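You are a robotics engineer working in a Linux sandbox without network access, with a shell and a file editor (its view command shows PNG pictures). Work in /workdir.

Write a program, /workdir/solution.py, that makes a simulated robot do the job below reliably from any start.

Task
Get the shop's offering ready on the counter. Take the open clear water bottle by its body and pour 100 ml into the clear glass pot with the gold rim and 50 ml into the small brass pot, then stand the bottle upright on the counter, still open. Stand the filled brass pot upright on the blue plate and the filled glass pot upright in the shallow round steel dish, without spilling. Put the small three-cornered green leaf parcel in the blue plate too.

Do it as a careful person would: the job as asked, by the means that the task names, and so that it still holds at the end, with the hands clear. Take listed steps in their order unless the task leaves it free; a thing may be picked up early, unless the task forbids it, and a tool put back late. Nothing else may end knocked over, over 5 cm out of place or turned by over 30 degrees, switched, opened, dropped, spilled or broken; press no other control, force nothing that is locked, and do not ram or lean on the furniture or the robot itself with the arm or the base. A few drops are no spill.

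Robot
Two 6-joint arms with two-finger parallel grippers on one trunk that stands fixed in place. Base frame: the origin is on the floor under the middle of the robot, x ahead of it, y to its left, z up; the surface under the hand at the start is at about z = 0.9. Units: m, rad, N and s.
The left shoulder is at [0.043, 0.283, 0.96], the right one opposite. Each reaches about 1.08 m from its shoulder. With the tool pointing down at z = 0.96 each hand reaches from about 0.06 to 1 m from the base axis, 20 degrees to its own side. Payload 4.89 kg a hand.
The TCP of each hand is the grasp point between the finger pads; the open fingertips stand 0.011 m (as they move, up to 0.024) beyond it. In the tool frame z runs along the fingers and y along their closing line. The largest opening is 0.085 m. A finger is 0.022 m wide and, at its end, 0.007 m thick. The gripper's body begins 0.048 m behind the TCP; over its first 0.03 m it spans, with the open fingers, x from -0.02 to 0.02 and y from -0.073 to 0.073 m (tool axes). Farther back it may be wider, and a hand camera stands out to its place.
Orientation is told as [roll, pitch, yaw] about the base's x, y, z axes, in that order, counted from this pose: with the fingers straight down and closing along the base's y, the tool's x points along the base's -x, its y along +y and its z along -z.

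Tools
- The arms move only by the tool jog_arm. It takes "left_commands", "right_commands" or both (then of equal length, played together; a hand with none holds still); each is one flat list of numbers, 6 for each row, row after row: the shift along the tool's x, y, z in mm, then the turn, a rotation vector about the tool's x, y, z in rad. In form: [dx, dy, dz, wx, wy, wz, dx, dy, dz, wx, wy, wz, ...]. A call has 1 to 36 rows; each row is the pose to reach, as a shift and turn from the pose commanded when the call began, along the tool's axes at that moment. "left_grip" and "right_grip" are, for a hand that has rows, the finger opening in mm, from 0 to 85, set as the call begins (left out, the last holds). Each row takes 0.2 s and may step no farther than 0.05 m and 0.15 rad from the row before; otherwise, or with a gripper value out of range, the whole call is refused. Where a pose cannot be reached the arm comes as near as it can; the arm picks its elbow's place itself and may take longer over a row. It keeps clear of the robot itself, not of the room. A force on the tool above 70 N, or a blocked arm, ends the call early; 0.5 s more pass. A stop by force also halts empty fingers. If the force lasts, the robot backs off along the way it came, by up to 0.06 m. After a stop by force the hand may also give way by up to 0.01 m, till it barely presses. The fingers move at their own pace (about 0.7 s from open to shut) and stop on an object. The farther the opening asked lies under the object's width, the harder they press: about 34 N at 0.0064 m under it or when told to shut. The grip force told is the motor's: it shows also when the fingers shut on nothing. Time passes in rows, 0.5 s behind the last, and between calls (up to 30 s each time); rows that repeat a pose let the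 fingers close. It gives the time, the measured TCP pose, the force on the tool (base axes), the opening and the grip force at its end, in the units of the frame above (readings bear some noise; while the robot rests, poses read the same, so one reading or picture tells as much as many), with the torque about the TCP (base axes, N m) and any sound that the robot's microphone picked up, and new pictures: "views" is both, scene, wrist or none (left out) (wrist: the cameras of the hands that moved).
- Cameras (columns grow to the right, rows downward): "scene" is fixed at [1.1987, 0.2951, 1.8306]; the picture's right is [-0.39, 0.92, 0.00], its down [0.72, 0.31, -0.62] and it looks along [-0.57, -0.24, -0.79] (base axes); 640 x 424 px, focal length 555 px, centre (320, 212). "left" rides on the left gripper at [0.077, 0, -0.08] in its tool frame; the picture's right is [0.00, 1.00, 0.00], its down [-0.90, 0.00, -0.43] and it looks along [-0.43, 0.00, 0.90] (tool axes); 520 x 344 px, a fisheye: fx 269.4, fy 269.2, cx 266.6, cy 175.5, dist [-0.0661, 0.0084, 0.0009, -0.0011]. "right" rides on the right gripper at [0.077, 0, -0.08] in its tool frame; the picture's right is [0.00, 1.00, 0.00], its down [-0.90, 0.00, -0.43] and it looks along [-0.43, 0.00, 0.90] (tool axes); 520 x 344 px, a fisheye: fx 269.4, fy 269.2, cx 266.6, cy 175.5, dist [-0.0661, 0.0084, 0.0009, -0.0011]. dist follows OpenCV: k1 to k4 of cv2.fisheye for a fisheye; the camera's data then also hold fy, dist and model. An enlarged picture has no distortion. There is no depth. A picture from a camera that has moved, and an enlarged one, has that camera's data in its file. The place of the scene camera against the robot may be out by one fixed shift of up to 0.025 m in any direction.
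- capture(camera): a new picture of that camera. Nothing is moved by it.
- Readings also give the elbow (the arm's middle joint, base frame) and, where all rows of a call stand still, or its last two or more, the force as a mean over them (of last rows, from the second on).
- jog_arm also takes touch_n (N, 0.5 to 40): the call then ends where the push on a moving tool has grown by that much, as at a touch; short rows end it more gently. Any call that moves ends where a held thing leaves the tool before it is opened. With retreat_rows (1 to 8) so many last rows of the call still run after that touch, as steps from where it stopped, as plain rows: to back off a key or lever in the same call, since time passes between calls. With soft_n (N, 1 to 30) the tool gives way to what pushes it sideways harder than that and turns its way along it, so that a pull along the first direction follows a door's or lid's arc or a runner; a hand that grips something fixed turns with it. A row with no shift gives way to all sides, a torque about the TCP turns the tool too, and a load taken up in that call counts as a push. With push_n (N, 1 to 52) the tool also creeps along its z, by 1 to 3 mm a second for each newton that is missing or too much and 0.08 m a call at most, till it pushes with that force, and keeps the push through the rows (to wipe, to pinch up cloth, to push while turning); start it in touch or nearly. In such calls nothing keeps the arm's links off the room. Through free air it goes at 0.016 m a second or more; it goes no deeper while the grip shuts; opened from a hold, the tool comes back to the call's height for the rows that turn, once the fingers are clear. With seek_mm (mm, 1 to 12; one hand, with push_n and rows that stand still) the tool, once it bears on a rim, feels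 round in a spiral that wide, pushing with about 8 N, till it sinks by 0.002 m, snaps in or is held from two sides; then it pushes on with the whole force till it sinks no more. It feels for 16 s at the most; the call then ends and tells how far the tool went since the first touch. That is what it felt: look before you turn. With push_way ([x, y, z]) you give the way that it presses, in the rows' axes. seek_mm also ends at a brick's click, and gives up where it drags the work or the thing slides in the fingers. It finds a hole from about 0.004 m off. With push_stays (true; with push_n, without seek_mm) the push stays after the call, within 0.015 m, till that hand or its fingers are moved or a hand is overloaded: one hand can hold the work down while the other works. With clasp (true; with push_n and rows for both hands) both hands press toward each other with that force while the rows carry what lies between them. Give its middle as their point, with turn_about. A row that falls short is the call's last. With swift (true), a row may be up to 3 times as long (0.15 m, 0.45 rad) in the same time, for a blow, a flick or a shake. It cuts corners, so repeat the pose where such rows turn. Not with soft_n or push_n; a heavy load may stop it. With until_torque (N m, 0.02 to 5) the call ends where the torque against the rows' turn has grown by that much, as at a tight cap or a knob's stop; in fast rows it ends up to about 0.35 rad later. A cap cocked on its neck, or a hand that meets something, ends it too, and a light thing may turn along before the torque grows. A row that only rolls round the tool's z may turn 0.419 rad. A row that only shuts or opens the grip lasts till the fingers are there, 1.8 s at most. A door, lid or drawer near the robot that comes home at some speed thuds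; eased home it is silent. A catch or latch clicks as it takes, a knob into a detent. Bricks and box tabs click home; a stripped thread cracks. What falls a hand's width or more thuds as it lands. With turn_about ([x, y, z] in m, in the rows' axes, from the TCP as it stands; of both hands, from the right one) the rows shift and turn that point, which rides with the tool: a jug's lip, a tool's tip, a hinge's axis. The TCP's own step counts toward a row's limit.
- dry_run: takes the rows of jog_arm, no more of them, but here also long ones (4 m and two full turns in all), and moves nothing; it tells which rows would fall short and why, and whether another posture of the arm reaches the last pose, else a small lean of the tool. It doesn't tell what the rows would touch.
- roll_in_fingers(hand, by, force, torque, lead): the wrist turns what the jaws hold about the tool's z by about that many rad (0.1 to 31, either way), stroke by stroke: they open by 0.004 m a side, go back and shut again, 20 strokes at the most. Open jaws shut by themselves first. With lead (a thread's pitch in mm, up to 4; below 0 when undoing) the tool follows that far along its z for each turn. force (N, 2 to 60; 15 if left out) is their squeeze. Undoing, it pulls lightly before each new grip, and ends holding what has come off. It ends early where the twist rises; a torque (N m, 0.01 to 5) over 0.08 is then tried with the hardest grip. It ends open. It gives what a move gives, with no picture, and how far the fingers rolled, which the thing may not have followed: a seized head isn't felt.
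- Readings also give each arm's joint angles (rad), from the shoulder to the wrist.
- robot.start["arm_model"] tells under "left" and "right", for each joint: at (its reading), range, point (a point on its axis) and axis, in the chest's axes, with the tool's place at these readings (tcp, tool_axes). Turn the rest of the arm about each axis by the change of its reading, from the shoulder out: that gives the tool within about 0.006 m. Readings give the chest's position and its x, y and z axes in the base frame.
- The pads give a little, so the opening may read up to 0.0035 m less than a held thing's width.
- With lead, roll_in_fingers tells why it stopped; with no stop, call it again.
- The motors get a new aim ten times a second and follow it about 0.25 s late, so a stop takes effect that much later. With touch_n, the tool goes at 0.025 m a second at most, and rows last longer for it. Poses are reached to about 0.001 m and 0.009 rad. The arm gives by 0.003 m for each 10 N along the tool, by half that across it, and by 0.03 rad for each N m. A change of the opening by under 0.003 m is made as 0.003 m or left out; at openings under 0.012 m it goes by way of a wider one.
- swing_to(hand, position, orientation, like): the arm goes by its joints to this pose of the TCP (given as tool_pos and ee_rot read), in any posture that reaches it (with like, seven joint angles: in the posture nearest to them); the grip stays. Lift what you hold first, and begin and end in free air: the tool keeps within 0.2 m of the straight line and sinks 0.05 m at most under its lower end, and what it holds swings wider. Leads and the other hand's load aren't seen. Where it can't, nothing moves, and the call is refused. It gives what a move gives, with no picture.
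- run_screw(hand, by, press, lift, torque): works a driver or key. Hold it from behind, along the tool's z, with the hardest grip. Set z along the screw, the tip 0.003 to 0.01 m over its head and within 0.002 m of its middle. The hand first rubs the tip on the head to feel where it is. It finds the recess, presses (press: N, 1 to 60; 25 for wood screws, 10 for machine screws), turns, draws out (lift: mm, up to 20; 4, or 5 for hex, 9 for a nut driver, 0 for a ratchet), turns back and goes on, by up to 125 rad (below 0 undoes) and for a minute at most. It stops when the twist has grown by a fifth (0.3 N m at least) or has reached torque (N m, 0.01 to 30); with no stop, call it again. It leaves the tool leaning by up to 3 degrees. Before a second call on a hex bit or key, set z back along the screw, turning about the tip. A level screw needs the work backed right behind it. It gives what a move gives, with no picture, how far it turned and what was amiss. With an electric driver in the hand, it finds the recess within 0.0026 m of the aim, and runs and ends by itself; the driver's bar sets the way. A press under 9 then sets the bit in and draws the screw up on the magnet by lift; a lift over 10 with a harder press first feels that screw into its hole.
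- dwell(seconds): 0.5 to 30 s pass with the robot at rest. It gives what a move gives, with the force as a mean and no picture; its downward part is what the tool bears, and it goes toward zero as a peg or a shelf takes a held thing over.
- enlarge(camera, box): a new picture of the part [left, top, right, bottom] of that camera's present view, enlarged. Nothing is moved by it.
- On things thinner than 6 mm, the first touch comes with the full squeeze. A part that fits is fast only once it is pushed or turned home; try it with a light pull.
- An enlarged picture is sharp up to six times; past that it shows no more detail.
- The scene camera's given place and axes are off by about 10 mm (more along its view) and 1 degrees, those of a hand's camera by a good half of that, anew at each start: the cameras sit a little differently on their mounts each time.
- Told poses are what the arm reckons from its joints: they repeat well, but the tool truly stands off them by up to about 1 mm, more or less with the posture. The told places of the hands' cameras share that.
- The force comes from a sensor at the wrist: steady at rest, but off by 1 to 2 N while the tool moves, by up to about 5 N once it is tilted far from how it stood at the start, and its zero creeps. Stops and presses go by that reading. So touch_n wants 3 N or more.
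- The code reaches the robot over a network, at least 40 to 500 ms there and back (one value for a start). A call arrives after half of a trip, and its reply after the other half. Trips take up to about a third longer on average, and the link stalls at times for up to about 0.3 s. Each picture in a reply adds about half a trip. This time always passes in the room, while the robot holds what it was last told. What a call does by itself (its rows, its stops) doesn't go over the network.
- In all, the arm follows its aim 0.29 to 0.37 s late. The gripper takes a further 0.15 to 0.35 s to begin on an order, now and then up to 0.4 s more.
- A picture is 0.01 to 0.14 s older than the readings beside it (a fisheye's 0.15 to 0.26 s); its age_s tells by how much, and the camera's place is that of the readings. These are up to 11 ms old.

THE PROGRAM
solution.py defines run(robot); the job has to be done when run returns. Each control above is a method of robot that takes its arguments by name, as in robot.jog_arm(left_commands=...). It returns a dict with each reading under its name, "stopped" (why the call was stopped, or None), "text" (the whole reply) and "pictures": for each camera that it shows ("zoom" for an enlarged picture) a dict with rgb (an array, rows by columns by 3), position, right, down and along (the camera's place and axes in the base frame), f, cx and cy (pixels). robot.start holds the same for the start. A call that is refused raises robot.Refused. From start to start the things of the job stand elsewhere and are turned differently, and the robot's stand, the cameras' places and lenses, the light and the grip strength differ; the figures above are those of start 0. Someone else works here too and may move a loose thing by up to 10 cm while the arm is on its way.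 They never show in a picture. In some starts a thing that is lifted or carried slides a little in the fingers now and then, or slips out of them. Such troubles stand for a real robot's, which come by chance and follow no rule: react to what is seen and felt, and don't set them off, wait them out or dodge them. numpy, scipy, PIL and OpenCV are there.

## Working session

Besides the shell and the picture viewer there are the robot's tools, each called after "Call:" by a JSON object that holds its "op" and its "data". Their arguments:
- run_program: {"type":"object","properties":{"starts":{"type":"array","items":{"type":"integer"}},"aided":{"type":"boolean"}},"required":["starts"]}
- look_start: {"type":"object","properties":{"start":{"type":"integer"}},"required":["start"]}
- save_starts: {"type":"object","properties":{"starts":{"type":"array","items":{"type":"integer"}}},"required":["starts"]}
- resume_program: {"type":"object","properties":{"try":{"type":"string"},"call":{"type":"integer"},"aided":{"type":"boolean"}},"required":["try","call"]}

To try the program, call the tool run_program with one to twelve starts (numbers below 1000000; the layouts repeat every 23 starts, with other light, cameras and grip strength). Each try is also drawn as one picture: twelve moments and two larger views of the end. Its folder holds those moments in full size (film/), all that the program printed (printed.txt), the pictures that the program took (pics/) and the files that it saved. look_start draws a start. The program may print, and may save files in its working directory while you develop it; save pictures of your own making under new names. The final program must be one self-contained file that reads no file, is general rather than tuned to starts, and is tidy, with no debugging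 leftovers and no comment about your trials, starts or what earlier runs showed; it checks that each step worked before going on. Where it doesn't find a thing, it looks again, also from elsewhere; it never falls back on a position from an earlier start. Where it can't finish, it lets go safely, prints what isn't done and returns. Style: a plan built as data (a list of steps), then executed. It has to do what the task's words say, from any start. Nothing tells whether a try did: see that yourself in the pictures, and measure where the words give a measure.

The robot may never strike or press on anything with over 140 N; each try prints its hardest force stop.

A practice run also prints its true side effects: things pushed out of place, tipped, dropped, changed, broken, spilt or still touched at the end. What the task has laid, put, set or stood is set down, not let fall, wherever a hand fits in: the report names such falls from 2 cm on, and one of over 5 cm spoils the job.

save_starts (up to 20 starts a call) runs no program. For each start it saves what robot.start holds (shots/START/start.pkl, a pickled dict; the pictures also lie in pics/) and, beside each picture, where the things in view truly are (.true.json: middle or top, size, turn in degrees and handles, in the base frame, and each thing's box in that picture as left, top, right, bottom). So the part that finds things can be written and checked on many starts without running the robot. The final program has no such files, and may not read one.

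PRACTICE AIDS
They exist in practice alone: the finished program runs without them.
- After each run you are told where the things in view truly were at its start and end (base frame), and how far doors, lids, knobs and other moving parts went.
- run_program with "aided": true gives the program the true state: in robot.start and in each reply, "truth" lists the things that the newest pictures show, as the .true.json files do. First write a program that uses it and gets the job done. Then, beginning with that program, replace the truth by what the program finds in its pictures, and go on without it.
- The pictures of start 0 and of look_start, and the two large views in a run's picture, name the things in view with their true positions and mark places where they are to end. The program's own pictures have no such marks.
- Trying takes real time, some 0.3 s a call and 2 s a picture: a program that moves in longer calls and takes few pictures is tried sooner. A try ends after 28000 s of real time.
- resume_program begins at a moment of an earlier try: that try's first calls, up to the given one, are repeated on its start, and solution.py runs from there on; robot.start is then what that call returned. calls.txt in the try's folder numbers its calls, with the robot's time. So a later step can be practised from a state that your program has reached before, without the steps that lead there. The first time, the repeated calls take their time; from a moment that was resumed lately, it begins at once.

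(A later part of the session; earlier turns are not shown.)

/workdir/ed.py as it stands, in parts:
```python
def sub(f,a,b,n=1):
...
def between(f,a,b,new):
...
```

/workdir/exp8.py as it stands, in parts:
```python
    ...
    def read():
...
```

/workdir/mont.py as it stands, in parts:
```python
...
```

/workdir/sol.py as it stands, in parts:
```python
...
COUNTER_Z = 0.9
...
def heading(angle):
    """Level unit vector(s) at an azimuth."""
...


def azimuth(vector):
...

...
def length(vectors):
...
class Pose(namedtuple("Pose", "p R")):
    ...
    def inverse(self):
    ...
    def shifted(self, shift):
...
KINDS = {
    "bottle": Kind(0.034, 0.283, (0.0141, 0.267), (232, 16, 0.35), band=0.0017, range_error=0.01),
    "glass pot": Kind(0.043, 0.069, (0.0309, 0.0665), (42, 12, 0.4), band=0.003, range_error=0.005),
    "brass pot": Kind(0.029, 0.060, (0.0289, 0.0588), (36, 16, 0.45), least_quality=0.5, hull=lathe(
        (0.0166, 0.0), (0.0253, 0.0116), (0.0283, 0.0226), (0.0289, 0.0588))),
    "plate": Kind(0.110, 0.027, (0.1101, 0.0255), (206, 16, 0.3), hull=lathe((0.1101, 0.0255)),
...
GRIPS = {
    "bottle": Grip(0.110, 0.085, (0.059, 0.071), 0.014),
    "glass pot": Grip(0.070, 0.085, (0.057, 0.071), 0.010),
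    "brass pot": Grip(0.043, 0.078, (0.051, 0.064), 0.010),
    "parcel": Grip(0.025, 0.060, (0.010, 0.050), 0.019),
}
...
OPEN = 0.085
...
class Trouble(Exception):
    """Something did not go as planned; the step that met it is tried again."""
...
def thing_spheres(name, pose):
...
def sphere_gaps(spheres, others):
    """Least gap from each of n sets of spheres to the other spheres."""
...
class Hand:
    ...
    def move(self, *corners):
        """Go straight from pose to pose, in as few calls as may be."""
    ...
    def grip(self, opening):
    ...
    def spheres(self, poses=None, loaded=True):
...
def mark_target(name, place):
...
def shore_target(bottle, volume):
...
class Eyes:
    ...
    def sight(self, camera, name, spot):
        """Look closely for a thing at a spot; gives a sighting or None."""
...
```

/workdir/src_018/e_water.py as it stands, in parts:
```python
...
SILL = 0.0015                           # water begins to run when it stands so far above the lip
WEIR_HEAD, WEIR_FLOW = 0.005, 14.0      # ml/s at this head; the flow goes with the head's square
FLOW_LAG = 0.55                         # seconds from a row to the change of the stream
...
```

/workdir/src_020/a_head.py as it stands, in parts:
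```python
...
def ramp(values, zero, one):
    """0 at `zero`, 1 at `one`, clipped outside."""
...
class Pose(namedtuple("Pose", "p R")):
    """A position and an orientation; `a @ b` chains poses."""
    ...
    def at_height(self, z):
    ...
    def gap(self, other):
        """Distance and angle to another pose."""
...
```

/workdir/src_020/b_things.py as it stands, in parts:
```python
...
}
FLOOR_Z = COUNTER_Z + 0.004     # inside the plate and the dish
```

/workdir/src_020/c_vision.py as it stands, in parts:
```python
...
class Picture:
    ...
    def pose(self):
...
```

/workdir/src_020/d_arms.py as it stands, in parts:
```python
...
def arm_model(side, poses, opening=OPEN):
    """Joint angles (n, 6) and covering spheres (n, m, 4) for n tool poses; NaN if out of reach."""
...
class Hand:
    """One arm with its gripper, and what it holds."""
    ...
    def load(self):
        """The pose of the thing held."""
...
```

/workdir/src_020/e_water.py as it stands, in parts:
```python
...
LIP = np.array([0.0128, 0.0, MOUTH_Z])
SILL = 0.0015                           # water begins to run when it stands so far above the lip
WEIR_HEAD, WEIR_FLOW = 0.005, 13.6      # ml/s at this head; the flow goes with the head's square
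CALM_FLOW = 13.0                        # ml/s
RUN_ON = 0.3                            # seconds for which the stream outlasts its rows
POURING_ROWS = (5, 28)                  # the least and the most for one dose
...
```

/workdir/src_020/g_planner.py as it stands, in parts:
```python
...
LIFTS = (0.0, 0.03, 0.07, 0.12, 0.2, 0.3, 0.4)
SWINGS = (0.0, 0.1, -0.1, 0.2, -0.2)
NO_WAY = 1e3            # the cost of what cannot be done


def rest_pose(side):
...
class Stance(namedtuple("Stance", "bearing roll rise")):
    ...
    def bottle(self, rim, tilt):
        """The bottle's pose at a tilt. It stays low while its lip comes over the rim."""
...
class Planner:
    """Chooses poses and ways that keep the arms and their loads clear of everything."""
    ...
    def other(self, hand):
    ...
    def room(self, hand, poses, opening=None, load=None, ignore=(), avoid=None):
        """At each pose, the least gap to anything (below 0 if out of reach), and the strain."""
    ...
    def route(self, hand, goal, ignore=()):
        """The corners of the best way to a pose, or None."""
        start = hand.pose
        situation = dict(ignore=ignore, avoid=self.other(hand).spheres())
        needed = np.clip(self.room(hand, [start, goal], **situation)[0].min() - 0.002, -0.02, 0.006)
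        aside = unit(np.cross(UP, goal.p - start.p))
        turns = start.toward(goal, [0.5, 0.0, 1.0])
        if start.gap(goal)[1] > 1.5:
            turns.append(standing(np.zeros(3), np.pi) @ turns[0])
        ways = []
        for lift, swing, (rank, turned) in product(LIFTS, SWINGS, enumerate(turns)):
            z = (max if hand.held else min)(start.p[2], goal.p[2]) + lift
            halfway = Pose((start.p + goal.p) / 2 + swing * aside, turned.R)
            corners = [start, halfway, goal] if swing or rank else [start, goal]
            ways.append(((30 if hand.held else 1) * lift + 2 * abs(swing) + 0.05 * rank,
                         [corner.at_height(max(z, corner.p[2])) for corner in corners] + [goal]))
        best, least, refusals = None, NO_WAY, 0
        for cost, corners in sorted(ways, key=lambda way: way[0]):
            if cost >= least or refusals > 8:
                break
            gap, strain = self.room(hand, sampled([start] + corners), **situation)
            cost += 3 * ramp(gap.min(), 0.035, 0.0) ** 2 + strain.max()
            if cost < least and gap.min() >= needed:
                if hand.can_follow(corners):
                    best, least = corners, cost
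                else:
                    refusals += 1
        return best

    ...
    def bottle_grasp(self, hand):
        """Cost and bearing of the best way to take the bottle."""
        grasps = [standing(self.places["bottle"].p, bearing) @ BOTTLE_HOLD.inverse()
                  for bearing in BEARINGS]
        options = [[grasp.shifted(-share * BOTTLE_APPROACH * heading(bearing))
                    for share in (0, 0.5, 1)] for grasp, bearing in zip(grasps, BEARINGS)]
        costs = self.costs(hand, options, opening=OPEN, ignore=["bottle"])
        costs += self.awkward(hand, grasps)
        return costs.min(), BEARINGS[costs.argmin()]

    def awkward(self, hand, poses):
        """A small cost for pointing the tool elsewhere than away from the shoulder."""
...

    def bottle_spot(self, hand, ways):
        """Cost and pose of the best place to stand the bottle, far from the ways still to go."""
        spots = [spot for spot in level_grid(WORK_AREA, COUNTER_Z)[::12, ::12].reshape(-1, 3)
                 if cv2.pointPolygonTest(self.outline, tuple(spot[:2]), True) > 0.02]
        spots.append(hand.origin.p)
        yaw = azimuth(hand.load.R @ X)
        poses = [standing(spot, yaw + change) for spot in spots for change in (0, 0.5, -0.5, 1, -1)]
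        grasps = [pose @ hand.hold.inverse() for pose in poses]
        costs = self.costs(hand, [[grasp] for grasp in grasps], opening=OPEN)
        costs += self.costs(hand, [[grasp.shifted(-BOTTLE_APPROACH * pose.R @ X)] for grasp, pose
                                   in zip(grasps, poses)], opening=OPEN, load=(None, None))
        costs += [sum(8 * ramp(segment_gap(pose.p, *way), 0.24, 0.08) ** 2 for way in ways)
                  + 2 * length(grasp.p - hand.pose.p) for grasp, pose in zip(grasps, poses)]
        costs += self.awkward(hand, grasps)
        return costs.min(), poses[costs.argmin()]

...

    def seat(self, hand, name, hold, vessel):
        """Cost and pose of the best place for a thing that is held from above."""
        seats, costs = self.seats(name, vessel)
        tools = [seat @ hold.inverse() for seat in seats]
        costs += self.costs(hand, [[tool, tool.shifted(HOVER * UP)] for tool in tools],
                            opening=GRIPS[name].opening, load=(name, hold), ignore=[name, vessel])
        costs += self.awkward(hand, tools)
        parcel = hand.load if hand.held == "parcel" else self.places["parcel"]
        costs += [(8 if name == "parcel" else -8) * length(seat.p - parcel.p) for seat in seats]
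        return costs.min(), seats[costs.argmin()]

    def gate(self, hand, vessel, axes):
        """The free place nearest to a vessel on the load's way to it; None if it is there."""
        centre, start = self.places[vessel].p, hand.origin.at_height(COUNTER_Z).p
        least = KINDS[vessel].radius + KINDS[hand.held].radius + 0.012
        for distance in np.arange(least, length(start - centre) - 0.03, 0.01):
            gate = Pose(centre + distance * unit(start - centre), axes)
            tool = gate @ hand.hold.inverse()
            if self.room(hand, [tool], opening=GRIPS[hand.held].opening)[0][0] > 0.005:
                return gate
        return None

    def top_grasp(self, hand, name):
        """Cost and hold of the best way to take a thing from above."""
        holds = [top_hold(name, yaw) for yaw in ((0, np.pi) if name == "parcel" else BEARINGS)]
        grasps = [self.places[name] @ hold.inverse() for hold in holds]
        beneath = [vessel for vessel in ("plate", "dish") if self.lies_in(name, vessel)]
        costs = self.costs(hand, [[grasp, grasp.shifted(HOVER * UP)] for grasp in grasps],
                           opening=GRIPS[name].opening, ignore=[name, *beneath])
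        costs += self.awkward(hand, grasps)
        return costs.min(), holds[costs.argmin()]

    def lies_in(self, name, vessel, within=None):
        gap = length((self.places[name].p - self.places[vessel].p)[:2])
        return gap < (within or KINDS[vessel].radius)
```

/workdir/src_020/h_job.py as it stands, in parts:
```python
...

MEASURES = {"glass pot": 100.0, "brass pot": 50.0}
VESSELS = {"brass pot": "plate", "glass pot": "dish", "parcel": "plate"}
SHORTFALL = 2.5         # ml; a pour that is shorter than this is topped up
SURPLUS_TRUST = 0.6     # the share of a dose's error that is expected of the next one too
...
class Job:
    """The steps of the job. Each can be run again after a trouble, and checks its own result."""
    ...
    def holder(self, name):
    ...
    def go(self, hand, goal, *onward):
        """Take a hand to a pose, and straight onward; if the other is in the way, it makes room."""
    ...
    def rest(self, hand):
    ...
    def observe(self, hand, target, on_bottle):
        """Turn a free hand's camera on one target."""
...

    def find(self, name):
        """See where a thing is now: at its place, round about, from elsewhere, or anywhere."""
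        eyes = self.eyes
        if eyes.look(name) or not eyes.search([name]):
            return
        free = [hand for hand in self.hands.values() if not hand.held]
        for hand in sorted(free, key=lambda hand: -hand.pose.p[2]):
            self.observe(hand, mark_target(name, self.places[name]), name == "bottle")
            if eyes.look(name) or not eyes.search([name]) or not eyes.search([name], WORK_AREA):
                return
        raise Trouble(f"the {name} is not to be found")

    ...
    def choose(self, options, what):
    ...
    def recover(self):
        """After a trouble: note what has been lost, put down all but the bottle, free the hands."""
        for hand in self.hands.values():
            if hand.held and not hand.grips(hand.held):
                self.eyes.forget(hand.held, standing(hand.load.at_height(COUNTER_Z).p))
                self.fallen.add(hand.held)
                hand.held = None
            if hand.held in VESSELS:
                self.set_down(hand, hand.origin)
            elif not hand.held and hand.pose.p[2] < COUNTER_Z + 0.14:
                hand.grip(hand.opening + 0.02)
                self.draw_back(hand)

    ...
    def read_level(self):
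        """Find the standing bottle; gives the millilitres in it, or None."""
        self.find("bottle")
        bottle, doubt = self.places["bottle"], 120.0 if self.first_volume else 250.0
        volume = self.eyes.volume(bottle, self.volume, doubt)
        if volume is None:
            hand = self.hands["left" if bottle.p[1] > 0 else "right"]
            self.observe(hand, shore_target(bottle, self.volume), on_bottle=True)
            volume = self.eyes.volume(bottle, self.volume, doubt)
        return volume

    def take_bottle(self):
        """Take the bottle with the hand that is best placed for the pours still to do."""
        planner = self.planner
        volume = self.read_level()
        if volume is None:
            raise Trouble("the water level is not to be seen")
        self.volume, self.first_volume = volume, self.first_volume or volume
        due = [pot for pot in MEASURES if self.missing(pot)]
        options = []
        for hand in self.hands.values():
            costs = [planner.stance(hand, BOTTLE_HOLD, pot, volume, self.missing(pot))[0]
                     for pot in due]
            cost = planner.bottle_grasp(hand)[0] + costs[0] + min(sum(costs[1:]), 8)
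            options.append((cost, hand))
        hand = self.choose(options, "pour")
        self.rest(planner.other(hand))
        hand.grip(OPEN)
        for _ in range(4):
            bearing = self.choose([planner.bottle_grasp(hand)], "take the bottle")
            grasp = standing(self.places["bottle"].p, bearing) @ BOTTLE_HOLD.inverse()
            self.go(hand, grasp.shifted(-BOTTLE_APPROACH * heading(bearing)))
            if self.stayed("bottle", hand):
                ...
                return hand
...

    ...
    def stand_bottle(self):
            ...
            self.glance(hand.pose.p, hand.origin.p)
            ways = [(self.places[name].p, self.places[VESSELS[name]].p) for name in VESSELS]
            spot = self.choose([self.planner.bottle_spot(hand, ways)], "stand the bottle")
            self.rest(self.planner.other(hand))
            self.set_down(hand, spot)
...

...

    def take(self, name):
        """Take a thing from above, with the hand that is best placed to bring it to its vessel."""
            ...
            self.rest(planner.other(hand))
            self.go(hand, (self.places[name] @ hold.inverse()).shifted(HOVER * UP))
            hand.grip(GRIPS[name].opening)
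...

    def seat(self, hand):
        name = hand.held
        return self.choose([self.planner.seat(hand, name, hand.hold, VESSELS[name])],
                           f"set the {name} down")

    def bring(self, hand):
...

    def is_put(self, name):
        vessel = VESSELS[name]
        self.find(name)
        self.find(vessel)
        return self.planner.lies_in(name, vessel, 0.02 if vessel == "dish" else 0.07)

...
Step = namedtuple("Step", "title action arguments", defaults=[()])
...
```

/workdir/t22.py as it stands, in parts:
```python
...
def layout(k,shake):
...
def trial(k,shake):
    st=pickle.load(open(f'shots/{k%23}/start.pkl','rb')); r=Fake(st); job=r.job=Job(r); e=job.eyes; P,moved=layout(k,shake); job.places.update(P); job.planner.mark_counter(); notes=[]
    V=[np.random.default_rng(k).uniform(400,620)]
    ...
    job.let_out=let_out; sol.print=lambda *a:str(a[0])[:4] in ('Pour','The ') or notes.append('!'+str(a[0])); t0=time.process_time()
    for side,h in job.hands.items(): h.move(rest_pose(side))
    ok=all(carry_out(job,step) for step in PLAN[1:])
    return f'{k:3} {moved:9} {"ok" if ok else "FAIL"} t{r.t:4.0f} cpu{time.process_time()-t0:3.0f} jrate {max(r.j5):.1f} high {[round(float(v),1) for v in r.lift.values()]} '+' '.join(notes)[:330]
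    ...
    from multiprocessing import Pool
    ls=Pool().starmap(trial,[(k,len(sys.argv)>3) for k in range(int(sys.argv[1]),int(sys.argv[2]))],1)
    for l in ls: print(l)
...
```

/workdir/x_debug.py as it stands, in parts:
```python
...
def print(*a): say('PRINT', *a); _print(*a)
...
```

```bash
cd /workdir && cat rl.py t17.py && python3 t17.py 020_start1032 220 234 235 242 243 249; python3 t45.py 020
```

```text
from sol import *
import pickle, glob, sys
from mont import mont
def load(run):
    L=pickle.load(open(glob.glob(f'runs/{run}*/log.pkl')[0],'rb')); return L,[e for e in L if e[0]=='call']
def pic(call,mount=None):
    (k,d),=call[3]['pictures'].items(); cam=call[2]['camera']
    return Picture(cam,{**d,'rgb':cv2.imdecode(d['rgb'],1)[...,::-1].copy()},{cam:Pose(*mount) if mount else standing(np.zeros(3))})
def entries(L,kind):
    n=0
    for e in L:
        if e[0]=='call': n+=1; last=e
        elif e[0]==kind: yield n,last,e
def dots(im,px,col=(255,0,0)):
    for u,v in px: cv2.circle(im,(int(round(u*16)),int(round(v*16))),14,col,-1,cv2.LINE_AA,4)
def crop(p,im,c,r,size):
    u,v=p.project(c).astype(int); h=int(r*p.pixels_per_metre(c)); return cv2.resize(np.pad(im,((h,h),(h,h),(0,0)))[max(v,0):max(v,0)+2*h,max(u,0):max(u,0)+2*h],(size,size),interpolation=cv2.INTER_CUBIC)
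def label(im,s): cv2.putText(im,s,(3,14),0,0.45,(255,255,0),1); return im
from rl import *
L,C=load(sys.argv[1]); ims=[]
for n in map(int,sys.argv[2:]):
    p=pic(C[n-1]); ims.append(label(cv2.resize(p.rgb.astype(np.uint8),(int(330*p.rgb.shape[1]/p.rgb.shape[0]),330),interpolation=cv2.INTER_AREA),f'{n} {p.camera}'))
mont(ims,'view/a.png',4,1)
rate rate,power,t0,const,off [11.8   2.    0.    0.    7.91] cost 38.5 n 67 runs sd 4.0
t0 rate,power,t0,const,off [14.02  2.    0.6   0.   -3.89] cost 27.2 n 67 runs sd 4.1
const rate,power,t0,const,off [ 18.4    2.     0.     3.66 -14.28] cost 29.3 n 67 runs sd 4.1
power rate,power,t0,const,off [13.18  1.7   0.    0.    2.92] cost 38.0 n 67 runs sd 4.2
all rate,power,t0,const,off [16.15  2.5   0.42  2.89 -8.84] cost 25.9 n 67 runs sd 3.9
fixed rate,power,t0,const,off [ 16.5    2.     0.     3.37 -10.53] cost 29.4 n 67 runs sd 4.1
none rate,power,t0,const,off [ 1.648e+01  2.000e+00  0.000e+00  0.000e+00 -1.000e-02] cost 41.7 n 67 runs sd 4.0
020_start1025 72:-9 26:-2 11:+2 33:+1 13:+2
020_start1026 72:-2 22:-1 8:+2 33:-2 15:+0 3:+1
020_start1027 72:-0 21:+0 7:+4 33:-4 17:+0 5:+4
020_start1028 72:-3 23:-5 11:-3 6:-1 33:+4 11:+3
020_start1029 72:-7 25:-7 14:+2 33:-6 18:+0 5:+2
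020_start1030 72:+4 18:+1 4:+1 33:+1 13:+3
020_start1031 72:-5 24:+1 8:+2 33:-3 16:+2
020_start1032 72:+2 19:-0 6:+1 33:-3 16:-1 6:-2
020_start1033 72:+6 17:+4 33:-4 16:+5
020_start1034 72:+1 20:+3 4:+2 33:-4 16:+6
020_start1035 72:-9 26:-1 11:-7 8:+2 33:-0 14:+0 3:+3
020_start1036 72:+1 20:-2 8:+3 33:+3 12:-2 4:+0
```

View /workdir/view/a.png

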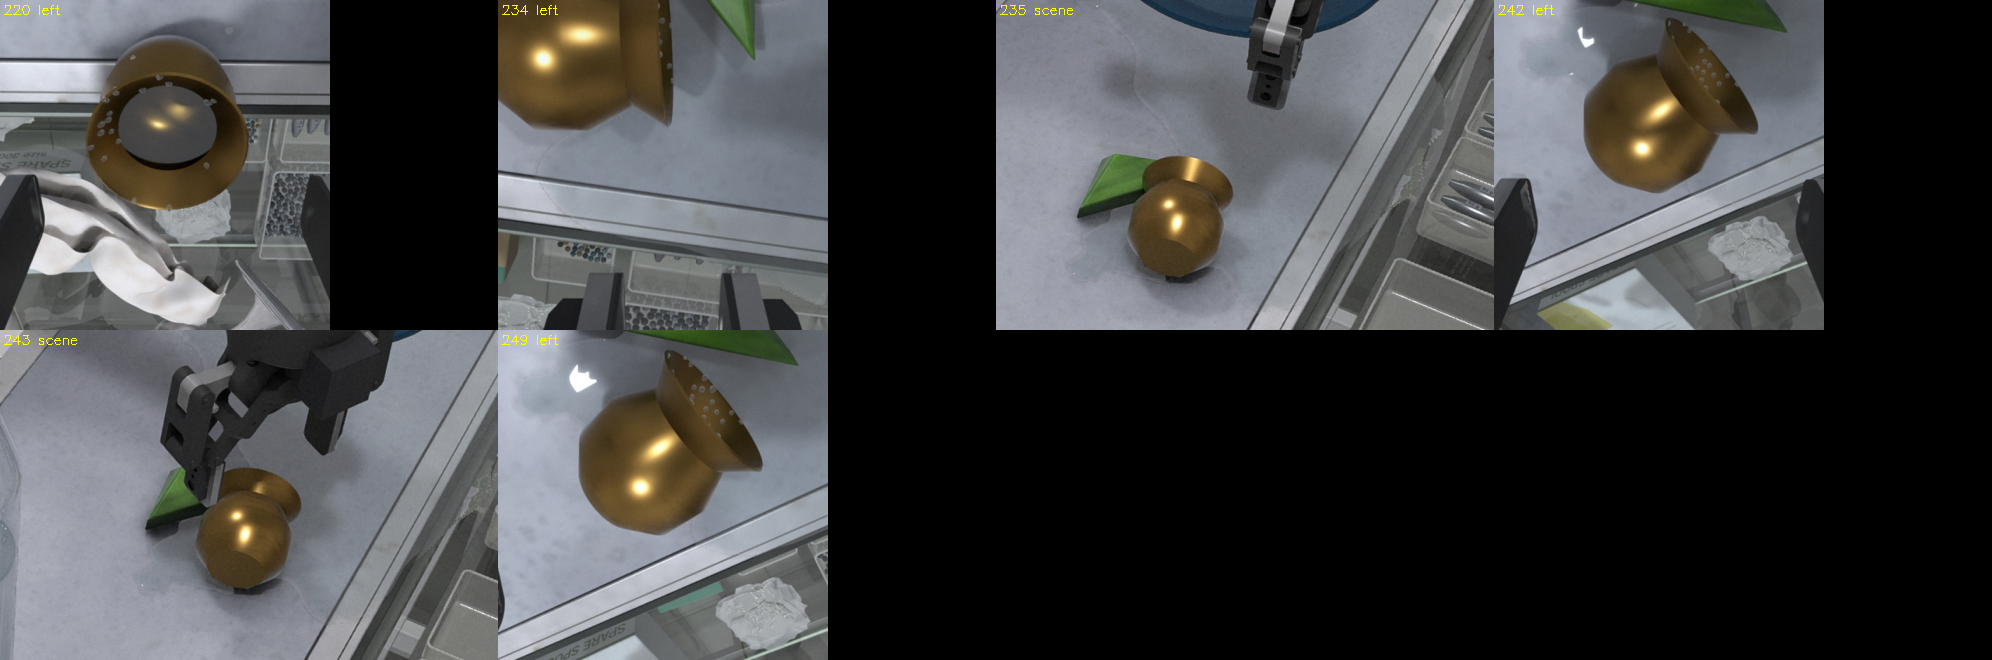

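```bash
cd /workdir && cat > /tmp/e5.py <<'E'
import sys; sys.path.insert(0,'/workdir')
from ed import *
sub('e_water.py','SILL = 0.0015 ','SILL = 0.0017 ')
sub('e_water.py','0.005, 13.6 ','0.005, 14.0 ')
sub('e_water.py','RUN_ON = 0.3 ','RUN_ON = 0.6 ')
sub('g_planner.py','''SWINGS = (0.0, 0.1, -0.1, 0.2, -0.2)
''','''# Corners of a way: at which share of it, and how far aside. A load has more, so as to stay low.
DETOURS = [(0.5, swing) for swing in (0.0, 0.1, -0.1, 0.2, -0.2)]
LOW_DETOURS = list(product((0.0, 0.25, 0.5, 0.75, 1.0), (0.04, 0.08, 0.13, -0.04, -0.08, -0.13)))
''')
between('g_planner.py','        ways = []\n','        best, least, refusals','''        shapes = list(product(LIFTS, DETOURS)) + list(product([0.0], LOW_DETOURS if hand.held else []))
        lift_cost, gap_cost = (30.0, 1.5) if hand.held else (1.0, 3.0)
        ways = []
        for (lift, (share, swing)), (rank, turned) in product(shapes, enumerate(turns)):
            z = (max if hand.held else min)(start.p[2], goal.p[2]) + lift
            detour = Pose(start.p + share * (goal.p - start.p) + swing * aside, turned.R)
            corners = [start, detour, goal] if swing or rank else [start, goal]
            ways.append((lift_cost * lift + 2 * abs(swing) + 0.05 * rank + 0.1 * abs(share - 0.5),
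                         [corner.at_height(max(z, corner.p[2])) for corner in corners] + [goal]))
''')
sub('g_planner.py','cost += 3 * ramp(gap.min(), 0.035, 0.0) ** 2 + strain.max()','cost += gap_cost * ramp(gap.min(), 0.035, 0.0) ** 2 + strain.max()')
E
python3 /tmp/e5.py; sh dev.sh; python3 t22.py 0 23 | cut -c1-110; python3 t22.py 23 115 s | grep -E "FAIL|!|MEAN" | cut -c1-200
python3 - <<'E'
import glob,re,collections,numpy as np
for hand in (0,1):
    qs=[]
    for f in glob.glob('/workdir/runs/01[89]*/log.txt')+glob.glob('/workdir/runs/020*/log.txt'):
        if '1032' in f: continue
        g=collections.defaultdict(list); on=False
        for l in open(f):
            on|='STEP pour 100' in l
            m=re.match(r'\s*([\d.]+)\s+see brass pot (\w+) q([\d.]+)',l)
            if on and m and 'REJECT' not in l and (not hand or m[2]!='scene'): g[m[1]].append(float(m[3]))
        qs+=[max(v) for v in g.values()]
    print(len(qs),np.quantile(qs,[0,.02,.05,.1,.25,.5,.9]))
E
```

```text
  0           ok t 234 cpu  4 jrate 1.3 high [0.0, 2.6, 1.8, 0.0] r-15,90,0 r15,90,0
  1           ok t 236 cpu  4 jrate 1.4 high [0.0, 2.6, 1.8, 0.0] r0,90,0 r30,90,0
  2           ok t 237 cpu  4 jrate 1.7 high [0.0, 2.4, 1.8, 0.0] r-15,90,0 r15,90,0
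  3           ok t 240 cpu  5 jrate 1.4 high [0.0, 2.4, 1.8, 0.0] r-15,90,0 r30,90,0
  4           ok t 232 cpu  4 jrate 1.5 high [0.0, 2.6, 1.8, 0.0] r-15,90,0 r30,90,0
  5           ok t 231 cpu  4 jrate 1.5 high [6.6, 2.6, 1.8, 0.0] l-15,-90,0 l-15,-90,0
  6           ok t 232 cpu  4 jrate 1.5 high [0.0, 2.6, 1.8, 0.0] r-15,90,0 r45,90,0
  7           ok t 230 cpu  5 jrate 1.3 high [0.0, 2.6, 1.8, 0.0] l-45,-90,0 l0,-90,0
  8           ok t 227 cpu  4 jrate 1.5 high [0.0, 2.6, 2.0, 0.0] r0,90,0 r45,90,0
  9           ok t 238 cpu  5 jrate 1.2 high [0.0, 2.6, 1.8, 0.0] r15,90,0 r15,90,0
 10           ok t 240 cpu  5 jrate 1.4 high [0.0, 2.6, 1.8, 0.0] r0,90,0 r15,90,0
 11           ok t 232 cpu  4 jrate 1.5 high [0.0, 2.6, 1.8, 0.0] r-15,90,0 r30,90,0
 12           ok t 234 cpu  5 jrate 1.3 high [0.0, 2.6, 1.8, 0.0] l-45,-90,0 l-15,-90,0
 13           ok t 238 cpu  5 jrate 1.5 high [0.0, 2.6, 1.8, 0.0] r0,90,0 r30,90,0
 14           ok t 232 cpu  4 jrate 1.5 high [0.0, 2.6, 1.8, 0.0] r-15,90,0 r30,90,0
 15           ok t 237 cpu  5 jrate 1.3 high [4.8, 2.6, 1.8, 0.0] l-45,-90,0 l0,-90,0
 16           ok t 233 cpu  4 jrate 1.6 high [0.0, 2.6, 1.8, 0.0] r-15,90,0 r30,90,0
 17           ok t 235 cpu  4 jrate 1.4 high [0.0, 2.6, 1.8, 0.0] r0,90,0 r30,90,0
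 18           ok t 234 cpu  5 jrate 1.2 high [4.0, 2.6, 1.8, 0.0] l-30,-82,0 l-30,-90,0
 19           ok t 234 cpu  5 jrate 1.5 high [0.0, 2.6, 1.8, 0.0] l-15,-90,0 l-15,-90,0
 20           ok t 228 cpu  5 jrate 1.3 high [0.0, 2.6, 1.8, 0.0] l-15,-90,0 l0,-90,18
 21           ok t 230 cpu  4 jrate 1.2 high [0.0, 4.4, 1.8, 0.0] r15,90,0 r15,90,0
 22           ok t 232 cpu  4 jrate 1.4 high [0.0, 2.6, 1.8, 0.0] r0,90,0 r15,90,0
MEAN high [0.67 2.66 1.81 0.  ] more than usual [3 1 0 0] 23
MEAN high [0.77 2.79 1.81 0.  ] more than usual [14  8  0  0] 92
305 [0.62  0.62  0.694 0.79  0.88  0.92  1.   ]
246 [0.52 0.62 0.62 0.73 0.85 0.92 0.98]
```

```bash
cd /workdir && cat > t46.py <<'E'
from t22 import *
_r=Planner.route
def route(s,hand,goal,ignore=()):
    r=_r(s,hand,goal,ignore)
    if hand.held and hand.held!='parcel' and r and max(c.p[2] for c in r)>max(hand.pose.p[2],goal.p[2])+.01 or hand.held in MEASURES and goal.p[2]>hand.pose.p[2]+.02:
        sol_print(hand.held,hand.side,hand.load.p.round(3),'->',(goal@hand.hold).p.round(3),'turn',round(hand.pose.gap(goal)[1],2),[(c@hand.hold).p.round(2).tolist() for c in r],'edges',round(s.near_edge,2),round(s.far_edge,2),{n:p.p[:2].round(2).tolist() for n,p in s.places.items()})
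    return r
Planner.route=route; sol_print=print
for k in map(int,sys.argv[1:]): print(trial(k,False))
E
python3 t46.py 5 15 18 21 | grep -v "^glass"
```

```text
bottle left [0.543 0.201 0.914] -> [ 0.724 -0.06   0.914] turn 1.0 [[0.54, 0.2, 0.94], [0.72, -0.06, 0.94], [0.72, -0.06, 0.91]] edges 0.55 0.81 {'glass pot': [0.6, -0.14], 'brass pot': [0.68, 0.16], 'cap': [0.77, 0.0], 'plate': [0.66, 0.4], 'dish': [0.64, -0.32], 'parcel': [0.55, 0.11]}
brass pot left [0.678 0.23  0.9  ] -> [0.662 0.436 0.943] turn 0.0 [[0.68, 0.23, 0.94], [0.66, 0.44, 0.94], [0.66, 0.44, 0.94]] edges 0.55 0.81 {'glass pot': [0.6, -0.14], 'cap': [0.77, 0.0], 'plate': [0.66, 0.4], 'dish': [0.64, -0.32], 'parcel': [0.55, 0.11], 'bottle': [0.72, -0.06]}
  5           ok t 231 cpu  4 jrate 1.5 high [6.6, 2.6, 1.8, 0.0] l-15,-90,0 l-15,-90,0
bottle left [0.392 0.045 0.914] -> [ 0.676 -0.036  0.914] turn 0.5 [[0.39, 0.05, 0.94], [0.51, -0.09, 0.94], [0.68, -0.04, 0.94], [0.68, -0.04, 0.91]] edges 0.48 0.76 {'glass pot': [0.57, -0.23], 'brass pot': [0.54, 0.04], 'cap': [0.72, -0.1], 'plate': [0.55, 0.53], 'dish': [0.48, -0.51], 'parcel': [0.58, 0.26]}
brass pot left [0.547 0.357 0.9  ] -> [0.552 0.564 0.943] turn 0.0 [[0.55, 0.36, 0.94], [0.55, 0.56, 0.94], [0.55, 0.56, 0.94]] edges 0.48 0.76 {'glass pot': [0.57, -0.23], 'cap': [0.72, -0.1], 'plate': [0.55, 0.53], 'dish': [0.48, -0.51], 'parcel': [0.58, 0.26], 'bottle': [0.68, -0.04]}
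 15           ok t 237 cpu  5 jrate 1.3 high [4.8, 2.6, 1.8, 0.0] l-45,-90,0 l0,-90,0
bottle left [ 0.612 -0.145  0.914] -> [ 0.349 -0.165  0.914] turn 0.38 [[0.61, -0.15, 0.98], [0.35, -0.17, 0.98], [0.35, -0.17, 0.91]] edges 0.48 0.76 {'glass pot': [0.48, -0.24], 'brass pot': [0.51, -0.01], 'cap': [0.72, -0.1], 'plate': [0.52, 0.53], 'dish': [0.58, -0.37], 'parcel': [0.67, 0.07]}
brass pot left [0.515 0.36  0.9  ] -> [0.5   0.562 0.943] turn 0.0 [[0.51, 0.36, 0.94], [0.5, 0.56, 0.94], [0.5, 0.56, 0.94]] edges 0.48 0.76 {'glass pot': [0.48, -0.24], 'cap': [0.72, -0.1], 'plate': [0.52, 0.53], 'dish': [0.58, -0.37], 'parcel': [0.67, 0.07], 'bottle': [0.68, -0.16]}
 18           ok t 234 cpu  4 jrate 1.2 high [4.0, 2.6, 1.8, 0.0] l-30,-82,0 l-30,-90,0
brass pot left [0.519 0.068 0.9  ] -> [0.554 0.463 0.943] turn 0.0 [[0.52, 0.07, 0.94], [0.55, 0.46, 0.94], [0.55, 0.46, 0.94]] edges 0.47 0.76 {'glass pot': [0.64, -0.17], 'cap': [0.72, -0.05], 'plate': [0.55, 0.43], 'dish': [0.5, -0.45], 'parcel': [0.5, 0.17], 'bottle': [0.68, 0.04]}
 21           ok t 230 cpu  4 jrate 1.2 high [0.0, 4.4, 1.8, 0.0] r15,90,0 r15,90,0
```

```bash
cd /workdir && cat > /tmp/e6.py <<'E'
import sys; sys.path.insert(0,'/workdir')
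from ed import *
sub('g_planner.py','''        shapes = list(product(LIFTS, DETOURS)) + list(product([0.0], LOW_DETOURS if hand.held else []))
''','''        shapes = [*product(LIFTS, DETOURS), *product([0.0], LOW_DETOURS if hand.held else [])]
''')
between('g_planner.py','    def gate(','    def top_grasp','''    def gate(self, hand, vessel, axes):
        """The free place nearest to a vessel, about on the load's way; None if it is there."""
        centre, start = self.places[vessel].p, hand.origin.at_height(COUNTER_Z).p
        least = KINDS[vessel].radius + KINDS[hand.held].radius + 0.012
        options = product(np.arange(least, length(start - centre) - 0.03, 0.01),
                          np.arange(-3, 4) * 0.2)
        for distance, angle in sorted(options, key=lambda pair: pair[0] + 0.08 * abs(pair[1])):
            gate = Pose(centre + distance * heading(azimuth(start - centre) + angle), axes)
            if angle and not self.near_edge < gate.p[0] < self.far_edge - 0.04:
                continue
            tool = gate @ hand.hold.inverse()
            if self.room(hand, [tool], opening=GRIPS[hand.held].opening)[0][0] > 0.005:
                return gate
        return None

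''')
sub('h_job.py','''    def find(self, name):''','''    def nearer_hand(self, place):
        return self.hands["left" if place.p[1] > 0 else "right"]

    def find(self, name):''')
sub('h_job.py','''            hand = self.hands["left" if bottle.p[1] > 0 else "right"]
            self.observe(hand, shore_target(bottle, self.volume), on_bottle=True)
''','''            self.observe(self.nearer_hand(bottle), shore_target(bottle, self.volume), True)
''')
sub('h_job.py','''    def is_put(self, name):
        vessel = VESSELS[name]
        self.find(name)
''','''    def check_upright(self, pot):
        """Look closely at a pot that has fallen: its outline fits only if it still stands."""
        place = self.places[pot]
        hand = self.nearer_hand(place)
        self.observe(hand, mark_target(pot, place), False)
        sighting = self.eyes.sight(hand.side, pot, place.p)
        if not sighting or sighting.quality < 0.55:
            raise Trouble(f"the {pot} has fallen and is not seen to stand upright")

    def is_put(self, name):
        vessel = VESSELS[name]
        self.find(name)
        if name in self.fallen and name in MEASURES:
            self.check_upright(name)
''')
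E
python3 /tmp/e6.py; sh dev.sh; awk 'length>100{print FILENAME": "FNR": "length}' sol.py; python3 t22.py 0 23 | grep -E "FAIL|!|MEAN" | cut -c1-200; python3 t22.py 23 161 s | grep -E "FAIL|!|MEAN" | cut -c1-200
cat >> solution.py <<'E'

def _fell(job): job.fallen.add("brass pot")
PLAN = [Step("recover", Job.recover), PLAN[0], Step("fell", _fell), PLAN[5]]
E
grep -n "left the tool\|dwell" runs/020_start1032/calls.txt | cut -c1-200 | head -3; sed -n 208,216p runs/020_start1032/calls.txt | cut -c1-140;  sed -n 229,236p runs/020_start1032/calls.txt | cut -c1-140
```

```text
MEAN high [0.67 2.58 1.81 0.  ] more than usual [3 0 0 0] 23
158 brass pot FAIL t 155 cpu  3 jrate 5.4 high [0.0] l-15,-90,0 l-15,-90,0 !stand the brass pot on the plate: no way was found to take the brass pot !stand the brass pot on the plate: no way was found
MEAN high [0.8  2.72 1.81 0.  ] more than usual [20  6  0  0] 137
231:231 334.4 s dwell
208 300.3 s enlarge
209 301.1 s enlarge
210 301.8 s enlarge
211 302.4 s enlarge
212 303.2 s enlarge
213 303.9 s enlarge
214 304.6 s enlarge
215 305.4 s enlarge
216 307.1 s jog_arm
229 329.4 s dry_run
230 332.6 s jog_arm
231 334.4 s dwell
232 336.8 s jog_arm
233 338.7 s jog_arm
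234 339.1 s enlarge
235 339.8 s enlarge
236 340.5 s enlarge
```

Call:
{"op": "resume_program", "data": {"try": "020_start1032", "call": 233}}

```text
start 1032: the program crashed; ended at 339 s after 0 calls; force stops 0; side effects: brass pot tipped; spilled 43 ml or g; something was spilt; picture: runs/021_start1032/film.png
truly, at the start (base frame, m): water bottle middle [0.525, 0.074, 1.041], turned -77.0 degrees; glass pot middle [0.615, -0.153, 0.934], turned 129.0 degrees; brass pot middle [0.711, 0.109, 0.93], turned 173.0 degrees; counter top top [0.773, 0.1, 0.9], turned -90.0 degrees; blue plate middle [0.56, 0.479, 0.913], turned -80.0 degrees; parts dish middle [0.546, -0.322, 0.911], turned -162.0 degrees; leaf parcel middle [0.585, 0.236, 0.91], turned -128.0 degrees
truly, at the end (base frame, m): water bottle middle [0.53, 0.014, 1.041], turned -108.0 degrees; glass pot middle [0.615, -0.153, 0.934], turned 129.0 degrees; brass pot middle [0.633, 0.198, 0.928], turned 26.0 degrees; counter top top [0.773, 0.1, 0.9], turned -90.0 degrees; blue plate middle [0.56, 0.479, 0.913], turned -80.0 degrees; parts dish middle [0.546, -0.322, 0.911], turned -162.0 degrees; leaf parcel middle [0.583, 0.238, 0.91], turned -128.0 degrees; crumpled tissue middle [0.815, 0.077, 0.912], its own corners [[0.836, 0.148, 0.911], [0.881, 0.129, 0.914], [0.789, 0.011, 0.9], [0.769, 0.006, 0.91]], 20% lying open; torn tissue scrap middle [0.882, 0.27, 0.906], its own corners [[0.854, 0.258, 0.902], [0.889, 0.245, 0.9], [0.898, 0.276, 0.902], [0.879, 0.298, 0.9]], 64% lying open; medium silver reel drag knob middle [0.923, 0.169, 0.99], turned -129.0 degrees; medium silver reel spool middle [0.916, 0.154, 0.97], turned -129.0 degrees; bottle cap middle [0.72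, 0.0, 0.908], turned -90.0 degrees; medium silver reel middle [0.88, 0.151, 0.943], turned -129.0 degrees; medium silver reel rotor middle [0.911, 0.141, 0.953], turned to -0.0 degrees (shut 0.0, open 360.0); small silver reel middle [0.844, 0.414, 0.938], turned -103.0 degrees; small silver reel rotor middle [0.873, 0.418, 0.946], turned to -0.0 degrees (shut 0.0, open 360.0)
truly, parts that move: small silver reel rotor turns from 0 (shut) to 360 (open) degrees: -0 at the start, -0 to -0 on the way, -0 at the end; small silver reel bail turns from 0 (shut) to 118 (open) degrees: -0 at the start, -0 to -0 on the way, -0 at the end; large silver reel bail turns from 0 (shut) to 118 (open) degrees: -0 at the start, -0 to -0 on the way, -0 at the end; medium silver reel rotor turns from 0 (shut) to 360 (open) degrees: -0 at the start, -0 to -0 on the way, -0 at the end; large silver reel rotor turns from 0 (shut) to 360 (open) degrees: 0 at the start, 0 to 0 on the way, 0 at the end; medium silver reel bail turns from 0 (shut) to 118 (open) degrees: -0 at the start, -0 to -0 on the way, -0 at the end; medium silver reel crank turns from 0 (shut) to 360 (open) degrees: -0 at the start, -0 to -0 on the way, -0 at the end
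Traceback (most recent call last):
  File "solution.py", line 1837, in run
    try: _run(robot); say('REAL', round(_time.time() - t0[0]), 'CPU', round(_time.process_time() - t0[1]), 'PICS', sum(bool(e[0] == 'call' and e[3].get('pictures')) for e in LOG))
         ~~~~^^^^^^^
  File "solution.py", line 1762, in run
    job = Job(robot)
  File "solution.py", line 1785, in g
    r = f(self, *a, **k); after(self, r, *a, **k); return r
  File "solution.py", line 1301, in __init__
    self.eyes = Eyes(self.link, self.hands)
                ~~~~^^^^^^^^^^^^^^^^^^^^^^^
  File "solution.py", line 826, in __init__
    self.first = {camera: Picture(camera, pictures[camera], self.mounts) for camera in CAMERAS}
                                          ~~~~~~~~^^^^^^^^
KeyError: 'scene'

During handling of the above exception, another exception occurred:

Traceback (most recent call last):
  File "solution.py", line 1838, in run
    except Exception: say(traceback.format_exc()); _print('CRASH', traceback.format_exc()[-400:])
                      ~~~^^^^^^^^^^^^^^^^^^^^^^^^
  File "solution.py", line 1778, in say
    LINES.append(f"{float(JOB[0].link.readings['time']):6.1f} " + ' '.join(str(x) for x in a))
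                          ~~~^^^
IndexError: list index out of range
```

```bash
cd /workdir && cat > t47.py <<'E'
from t22 import *
sol_print=print
_m=Hand.follow
def follow(s,poses):
    j=arm_model(s.side,[s.pose]+poses)[0]; r=np.abs(np.diff(j,axis=0)).max(0)/.2
    if r.max()>2: sol_print('FAST',s.side,s.held,r.round(1),s.pose.p.round(2),poses[-1].p.round(2),j[0].round(2),j[-1].round(2))
    _m(s,poses)
Hand.follow=follow
_t=Planner.top_grasp
def tg(s,hand,name):
    r=_t(s,hand,name); sol_print(hand.side,name,round(r[0],1),round(s.seat(hand,name,r[1],VESSELS[name])[0],1),{n:p.p[:2].round(3).tolist() for n,p in s.places.items()}) if s.whim==0 else 0; return r
Planner.top_grasp=tg
print(trial(int(sys.argv[1]),True))
E
python3 t47.py 158 | cut -c1-330
```

```text
left brass pot 1003.7 -1.7 {'glass pot': [0.615, -0.153], 'brass pot': [0.667, 0.037], 'cap': [0.72, 0.0], 'plate': [0.56, 0.479], 'dish': [0.546, -0.322], 'parcel': [0.585, 0.236], 'bottle': [0.532, 0.012]}
right brass pot 1003.8 1001.8 {'glass pot': [0.615, -0.153], 'brass pot': [0.667, 0.037], 'cap': [0.72, 0.0], 'plate': [0.56, 0.479], 'dish': [0.546, -0.322], 'parcel': [0.585, 0.236], 'bottle': [0.532, 0.012]}
FAST left None [1.2 3.5 0.4 5.4 0.7 2.1] [0.41 0.14 1.01] [0.36 0.2  1.01] [-0.1  -0.01  2.79  3.75  0.73 -0.47] [-0.71 -1.33  2.82  1.56  0.38 -1.5 ]
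158 brass pot FAIL t 155 cpu  4 jrate 5.4 high [0.0] l-15,-90,0 l-15,-90,0 !stand the brass pot on the plate: no way was found to take the brass pot !stand the brass pot on the plate: no way was found to take the brass pot !stand the brass pot on the plate: no way was found to take the brass pot !stand the brass pot on the plate
```

```bash
cd /workdir && cat > /tmp/e7.py <<'E'
import sys; sys.path.insert(0,'/workdir')
from ed import *
# planner
sub('g_planner.py','''    def bottle_spot(self, hand, ways):
        """Cost and pose of the best place to stand the bottle, far from the ways still to go."""
''','''    def bottle_spot(self, hand):
        """Cost and pose of the best place to stand the bottle, out of the way of later steps."""
        ways, arms = [], []
        for name, vessel in VESSELS.items():
            carrier, hold = self.carrier(name)[1]
            ways.append((self.places[name].p, self.places[vessel].p))
            arms.append(carrier.spheres([self.places[name] @ hold.inverse()], loaded=False))
''')
sub('g_planner.py','''        costs += self.awkward(hand, grasps)
        return costs.min(), poses[costs.argmin()]
''','''        bottles = np.array([thing_spheres("bottle", pose) for pose in poses])
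        costs += 8 * ramp(sphere_gaps(bottles, np.concatenate(arms)), 0.07, 0.0) ** 2
        costs += self.awkward(hand, grasps)
        return costs.min(), poses[costs.argmin()]
''')
sub('g_planner.py','''    def seat(self, hand, name, hold, vessel):
        """Cost and pose of the best place for a thing that is held from above."""
        seats, costs = self.seats(name, vessel)
''','''    def seat(self, hand, name, hold, ignore=()):
        """Cost and pose of the best place for a thing that is held from above."""
        seats, costs = self.seats(name, VESSELS[name])
''')
sub('g_planner.py','''                            opening=GRIPS[name].opening, load=(name, hold), ignore=[name, vessel])
''','''                            opening=GRIPS[name].opening, load=(name, hold),
                            ignore=[name, VESSELS[name], *ignore])
''')
sub('g_planner.py','def top_grasp(self, hand, name):','def top_grasp(self, hand, name, ignore=()):')
sub('g_planner.py','''                           opening=GRIPS[name].opening, ignore=[name, *beneath])
        costs += self.awkward(hand, grasps)
        return costs.min(), holds[costs.argmin()]
''','''                           opening=GRIPS[name].opening, load=NO_LOAD,
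                           ignore=[name, *beneath, *ignore])
        costs += self.awkward(hand, grasps)
        return costs.min(), holds[costs.argmin()]

    def carrier(self, name, ignore=()):
        """Cost, and hand and hold, of the best way to bring a thing to its vessel."""
        options = []
        for hand in self.hands.values():
            cost, hold = self.top_grasp(hand, name, ignore)
            options.append((cost + self.seat(hand, name, hold, ignore)[0], (hand, hold)))
        return min(options, key=lambda option: option[0])
''')
sub('g_planner.py','opening=OPEN, load=(None, None))','opening=OPEN, load=NO_LOAD)')
sub('g_planner.py','''NO_WAY = 1e3            # the cost of what cannot be done
''','''NO_WAY = 1e3            # the cost of what cannot be done
NO_LOAD = (None, None)
''')
sub('h_job.py','''MEASURES = {"glass pot": 100.0, "brass pot": 50.0}
VESSELS = {"brass pot": "plate", "glass pot": "dish", "parcel": "plate"}
''','')
sub('b_things.py','''FLOOR_Z = COUNTER_Z + 0.004     # inside the plate and the dish
''','''FLOOR_Z = COUNTER_Z + 0.004     # inside the plate and the dish
MEASURES = {"glass pot": 100.0, "brass pot": 50.0}      # ml
VESSELS = {"brass pot": "plate", "glass pot": "dish", "parcel": "plate"}


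''')
# job
sub('h_job.py','''            elif not hand.held and hand.pose.p[2] < COUNTER_Z + 0.14:
''','''            elif not hand.held and self.planner.straddles(hand):
''')
sub('g_planner.py','''    def lies_in(self''','''    def straddles(self, hand):
        """Whether a hand is down at a thing, which may stand between its fingers."""
        return hand.pose.p[2] < COUNTER_Z + 0.14 and any(
            length((place.p - hand.pose.p)[:2]) < KINDS[name].radius + 0.04
            for name, place in self.places.items())

    def lies_in(self''')
sub('h_job.py','''        hand = self.choose(options, "pour")
        self.rest(planner.other(hand))
        hand.grip(OPEN)
        for _ in range(4):
            bearing = self.choose([planner.bottle_grasp(hand)], "take the bottle")
''','''        return self.grasp_bottle(self.choose(options, "pour"))

    def grasp_bottle(self, hand):
        self.rest(self.planner.other(hand))
        hand.grip(OPEN)
        for _ in range(4):
            bearing = self.choose([self.planner.bottle_grasp(hand)], "take the bottle")
''')
sub('h_job.py','''            ways = [(self.places[name].p, self.places[VESSELS[name]].p) for name in VESSELS]
            spot = self.choose([self.planner.bottle_spot(hand, ways)], "stand the bottle")
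''','''            spot = self.choose([self.planner.bottle_spot(hand)], "stand the bottle")
''')
between('h_job.py','    def take(self, name):','            self.go(hand, (self.places[name] @','''    def make_way(self, name):
        """Stand the bottle elsewhere if it is all that keeps the hands from a thing."""
        planner = self.planner
        if planner.carrier(name)[0] >= NO_WAY > planner.carrier(name, ["bottle"])[0]:
            options = [(planner.bottle_grasp(hand)[0], hand) for hand in self.hands.values()]
            self.grasp_bottle(self.choose(options, "move the bottle"))
        if self.holder("bottle"):
            self.stand_bottle()

    def take(self, name):
        """Take a thing from above, with the hand that is best placed to bring it to its vessel."""
        for _ in range(4):
            self.make_way(name)
            hand, hold = self.choose([self.planner.carrier(name)], f"take the {name}")
            self.rest(self.planner.other(hand))
''')
sub('h_job.py','''        name = hand.held
        return self.choose([self.planner.seat(hand, name, hand.hold, VESSELS[name])],
                           f"set the {name} down")
''','''        name = hand.held
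        return self.choose([self.planner.seat(hand, name, hand.hold)], f"set the {name} down")
''')
E
python3 /tmp/e7.py; sh dev.sh; awk 'length>100{print FILENAME": "FNR": "length}' sol.py; grep -n "NO_WAY" sol.py | head -30
python3 - <<'E'
s=open('t22.py').read()
s=s.replace("    for side,h in job.hands.items(): h.move(rest_pose(side))\n","""    if shake=='late':
        rng=np.random.default_rng(k); P=job.places; stock=job.take_stock
        def late(job):
            for _ in range(99):
                n=rng.choice(['brass pot','glass pot','parcel','plate','dish'],p=[.3,.3,.3,.05,.05]); q=P[n].shifted(rng.uniform(.06,.1)*heading(rng.uniform(0,7)))
                if all(length(q.p-P[m].p)>KINDS[n].radius+KINDS[m].radius+.01 for m in P if m!=n) and .45<q.p[0]<job.planner.far_edge-.03: P[n]=q; notes.append(n); break
        PLAN[4]=Step('late',late); gb=job.grasp_bottle
        job.grasp_bottle=lambda h:(notes.append('GB'),gb(h))[1]
    for side,h in job.hands.items(): h.move(rest_pose(side))
""").replace("P,moved=layout(k,shake)","P,moved=layout(k,shake is True)").replace("[(k,len(sys.argv)>3)","[(k,len(sys.argv)>3 and (sys.argv[3]=='s' or sys.argv[3]))")
open('t22.py','w').write(s)
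E
python3 t22.py 0 23 | grep -E "FAIL|!|MEAN" | cut -c1-200; python3 t22.py 115 230 s | grep -E "FAIL|!|MEAN| jrate [2-9]" | cut -c1-250;  python3 t22.py 0 184 late | grep -E "FAIL|!|MEAN|GB.*GB| jrate [2-9]" | cut -c1-250
```

```text
1029:NO_WAY = 1e3            # the cost of what cannot be done
1112:        return (3 * ramp(gap, 0.035, 0.0) ** 2 + strain + NO_WAY * (gap < 0.002)
1133:        best, least, refusals = None, NO_WAY, 0
1160:        for i in np.flatnonzero(costs < NO_WAY):
1164:        return [poses[i] for i in np.argsort(costs)[:4] if costs[i] < NO_WAY]
1405:        if cost >= NO_WAY:
1534:            if cost >= NO_WAY:
1641:        if planner.carrier(name)[0] >= NO_WAY > planner.carrier(name, ["bottle"])[0]:
MEAN high [0.67 2.58 1.81 0.  ] more than usual [3 0 0 0] 23
127 plate     ok t 237 cpu  6 jrate 2.4 high [0.0, 2.6, 1.8, 0.0] l-45,-90,0 l-15,-90,0
150 plate     ok t 238 cpu  6 jrate 2.4 high [0.0, 2.4, 1.8, 0.0] l-45,-90,0 l-15,-90,0
173 dish      ok t 237 cpu  8 jrate 2.4 high [0.0, 2.6, 1.8, 0.0] l-45,-90,0 l-15,-90,0
MEAN high [0.75 2.64 1.81 0.  ] more than usual [14  2  0  0] 115
Still running in the background as job /tmp/bash_jobs.1000/8641de282b82 (pid 8582).
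```

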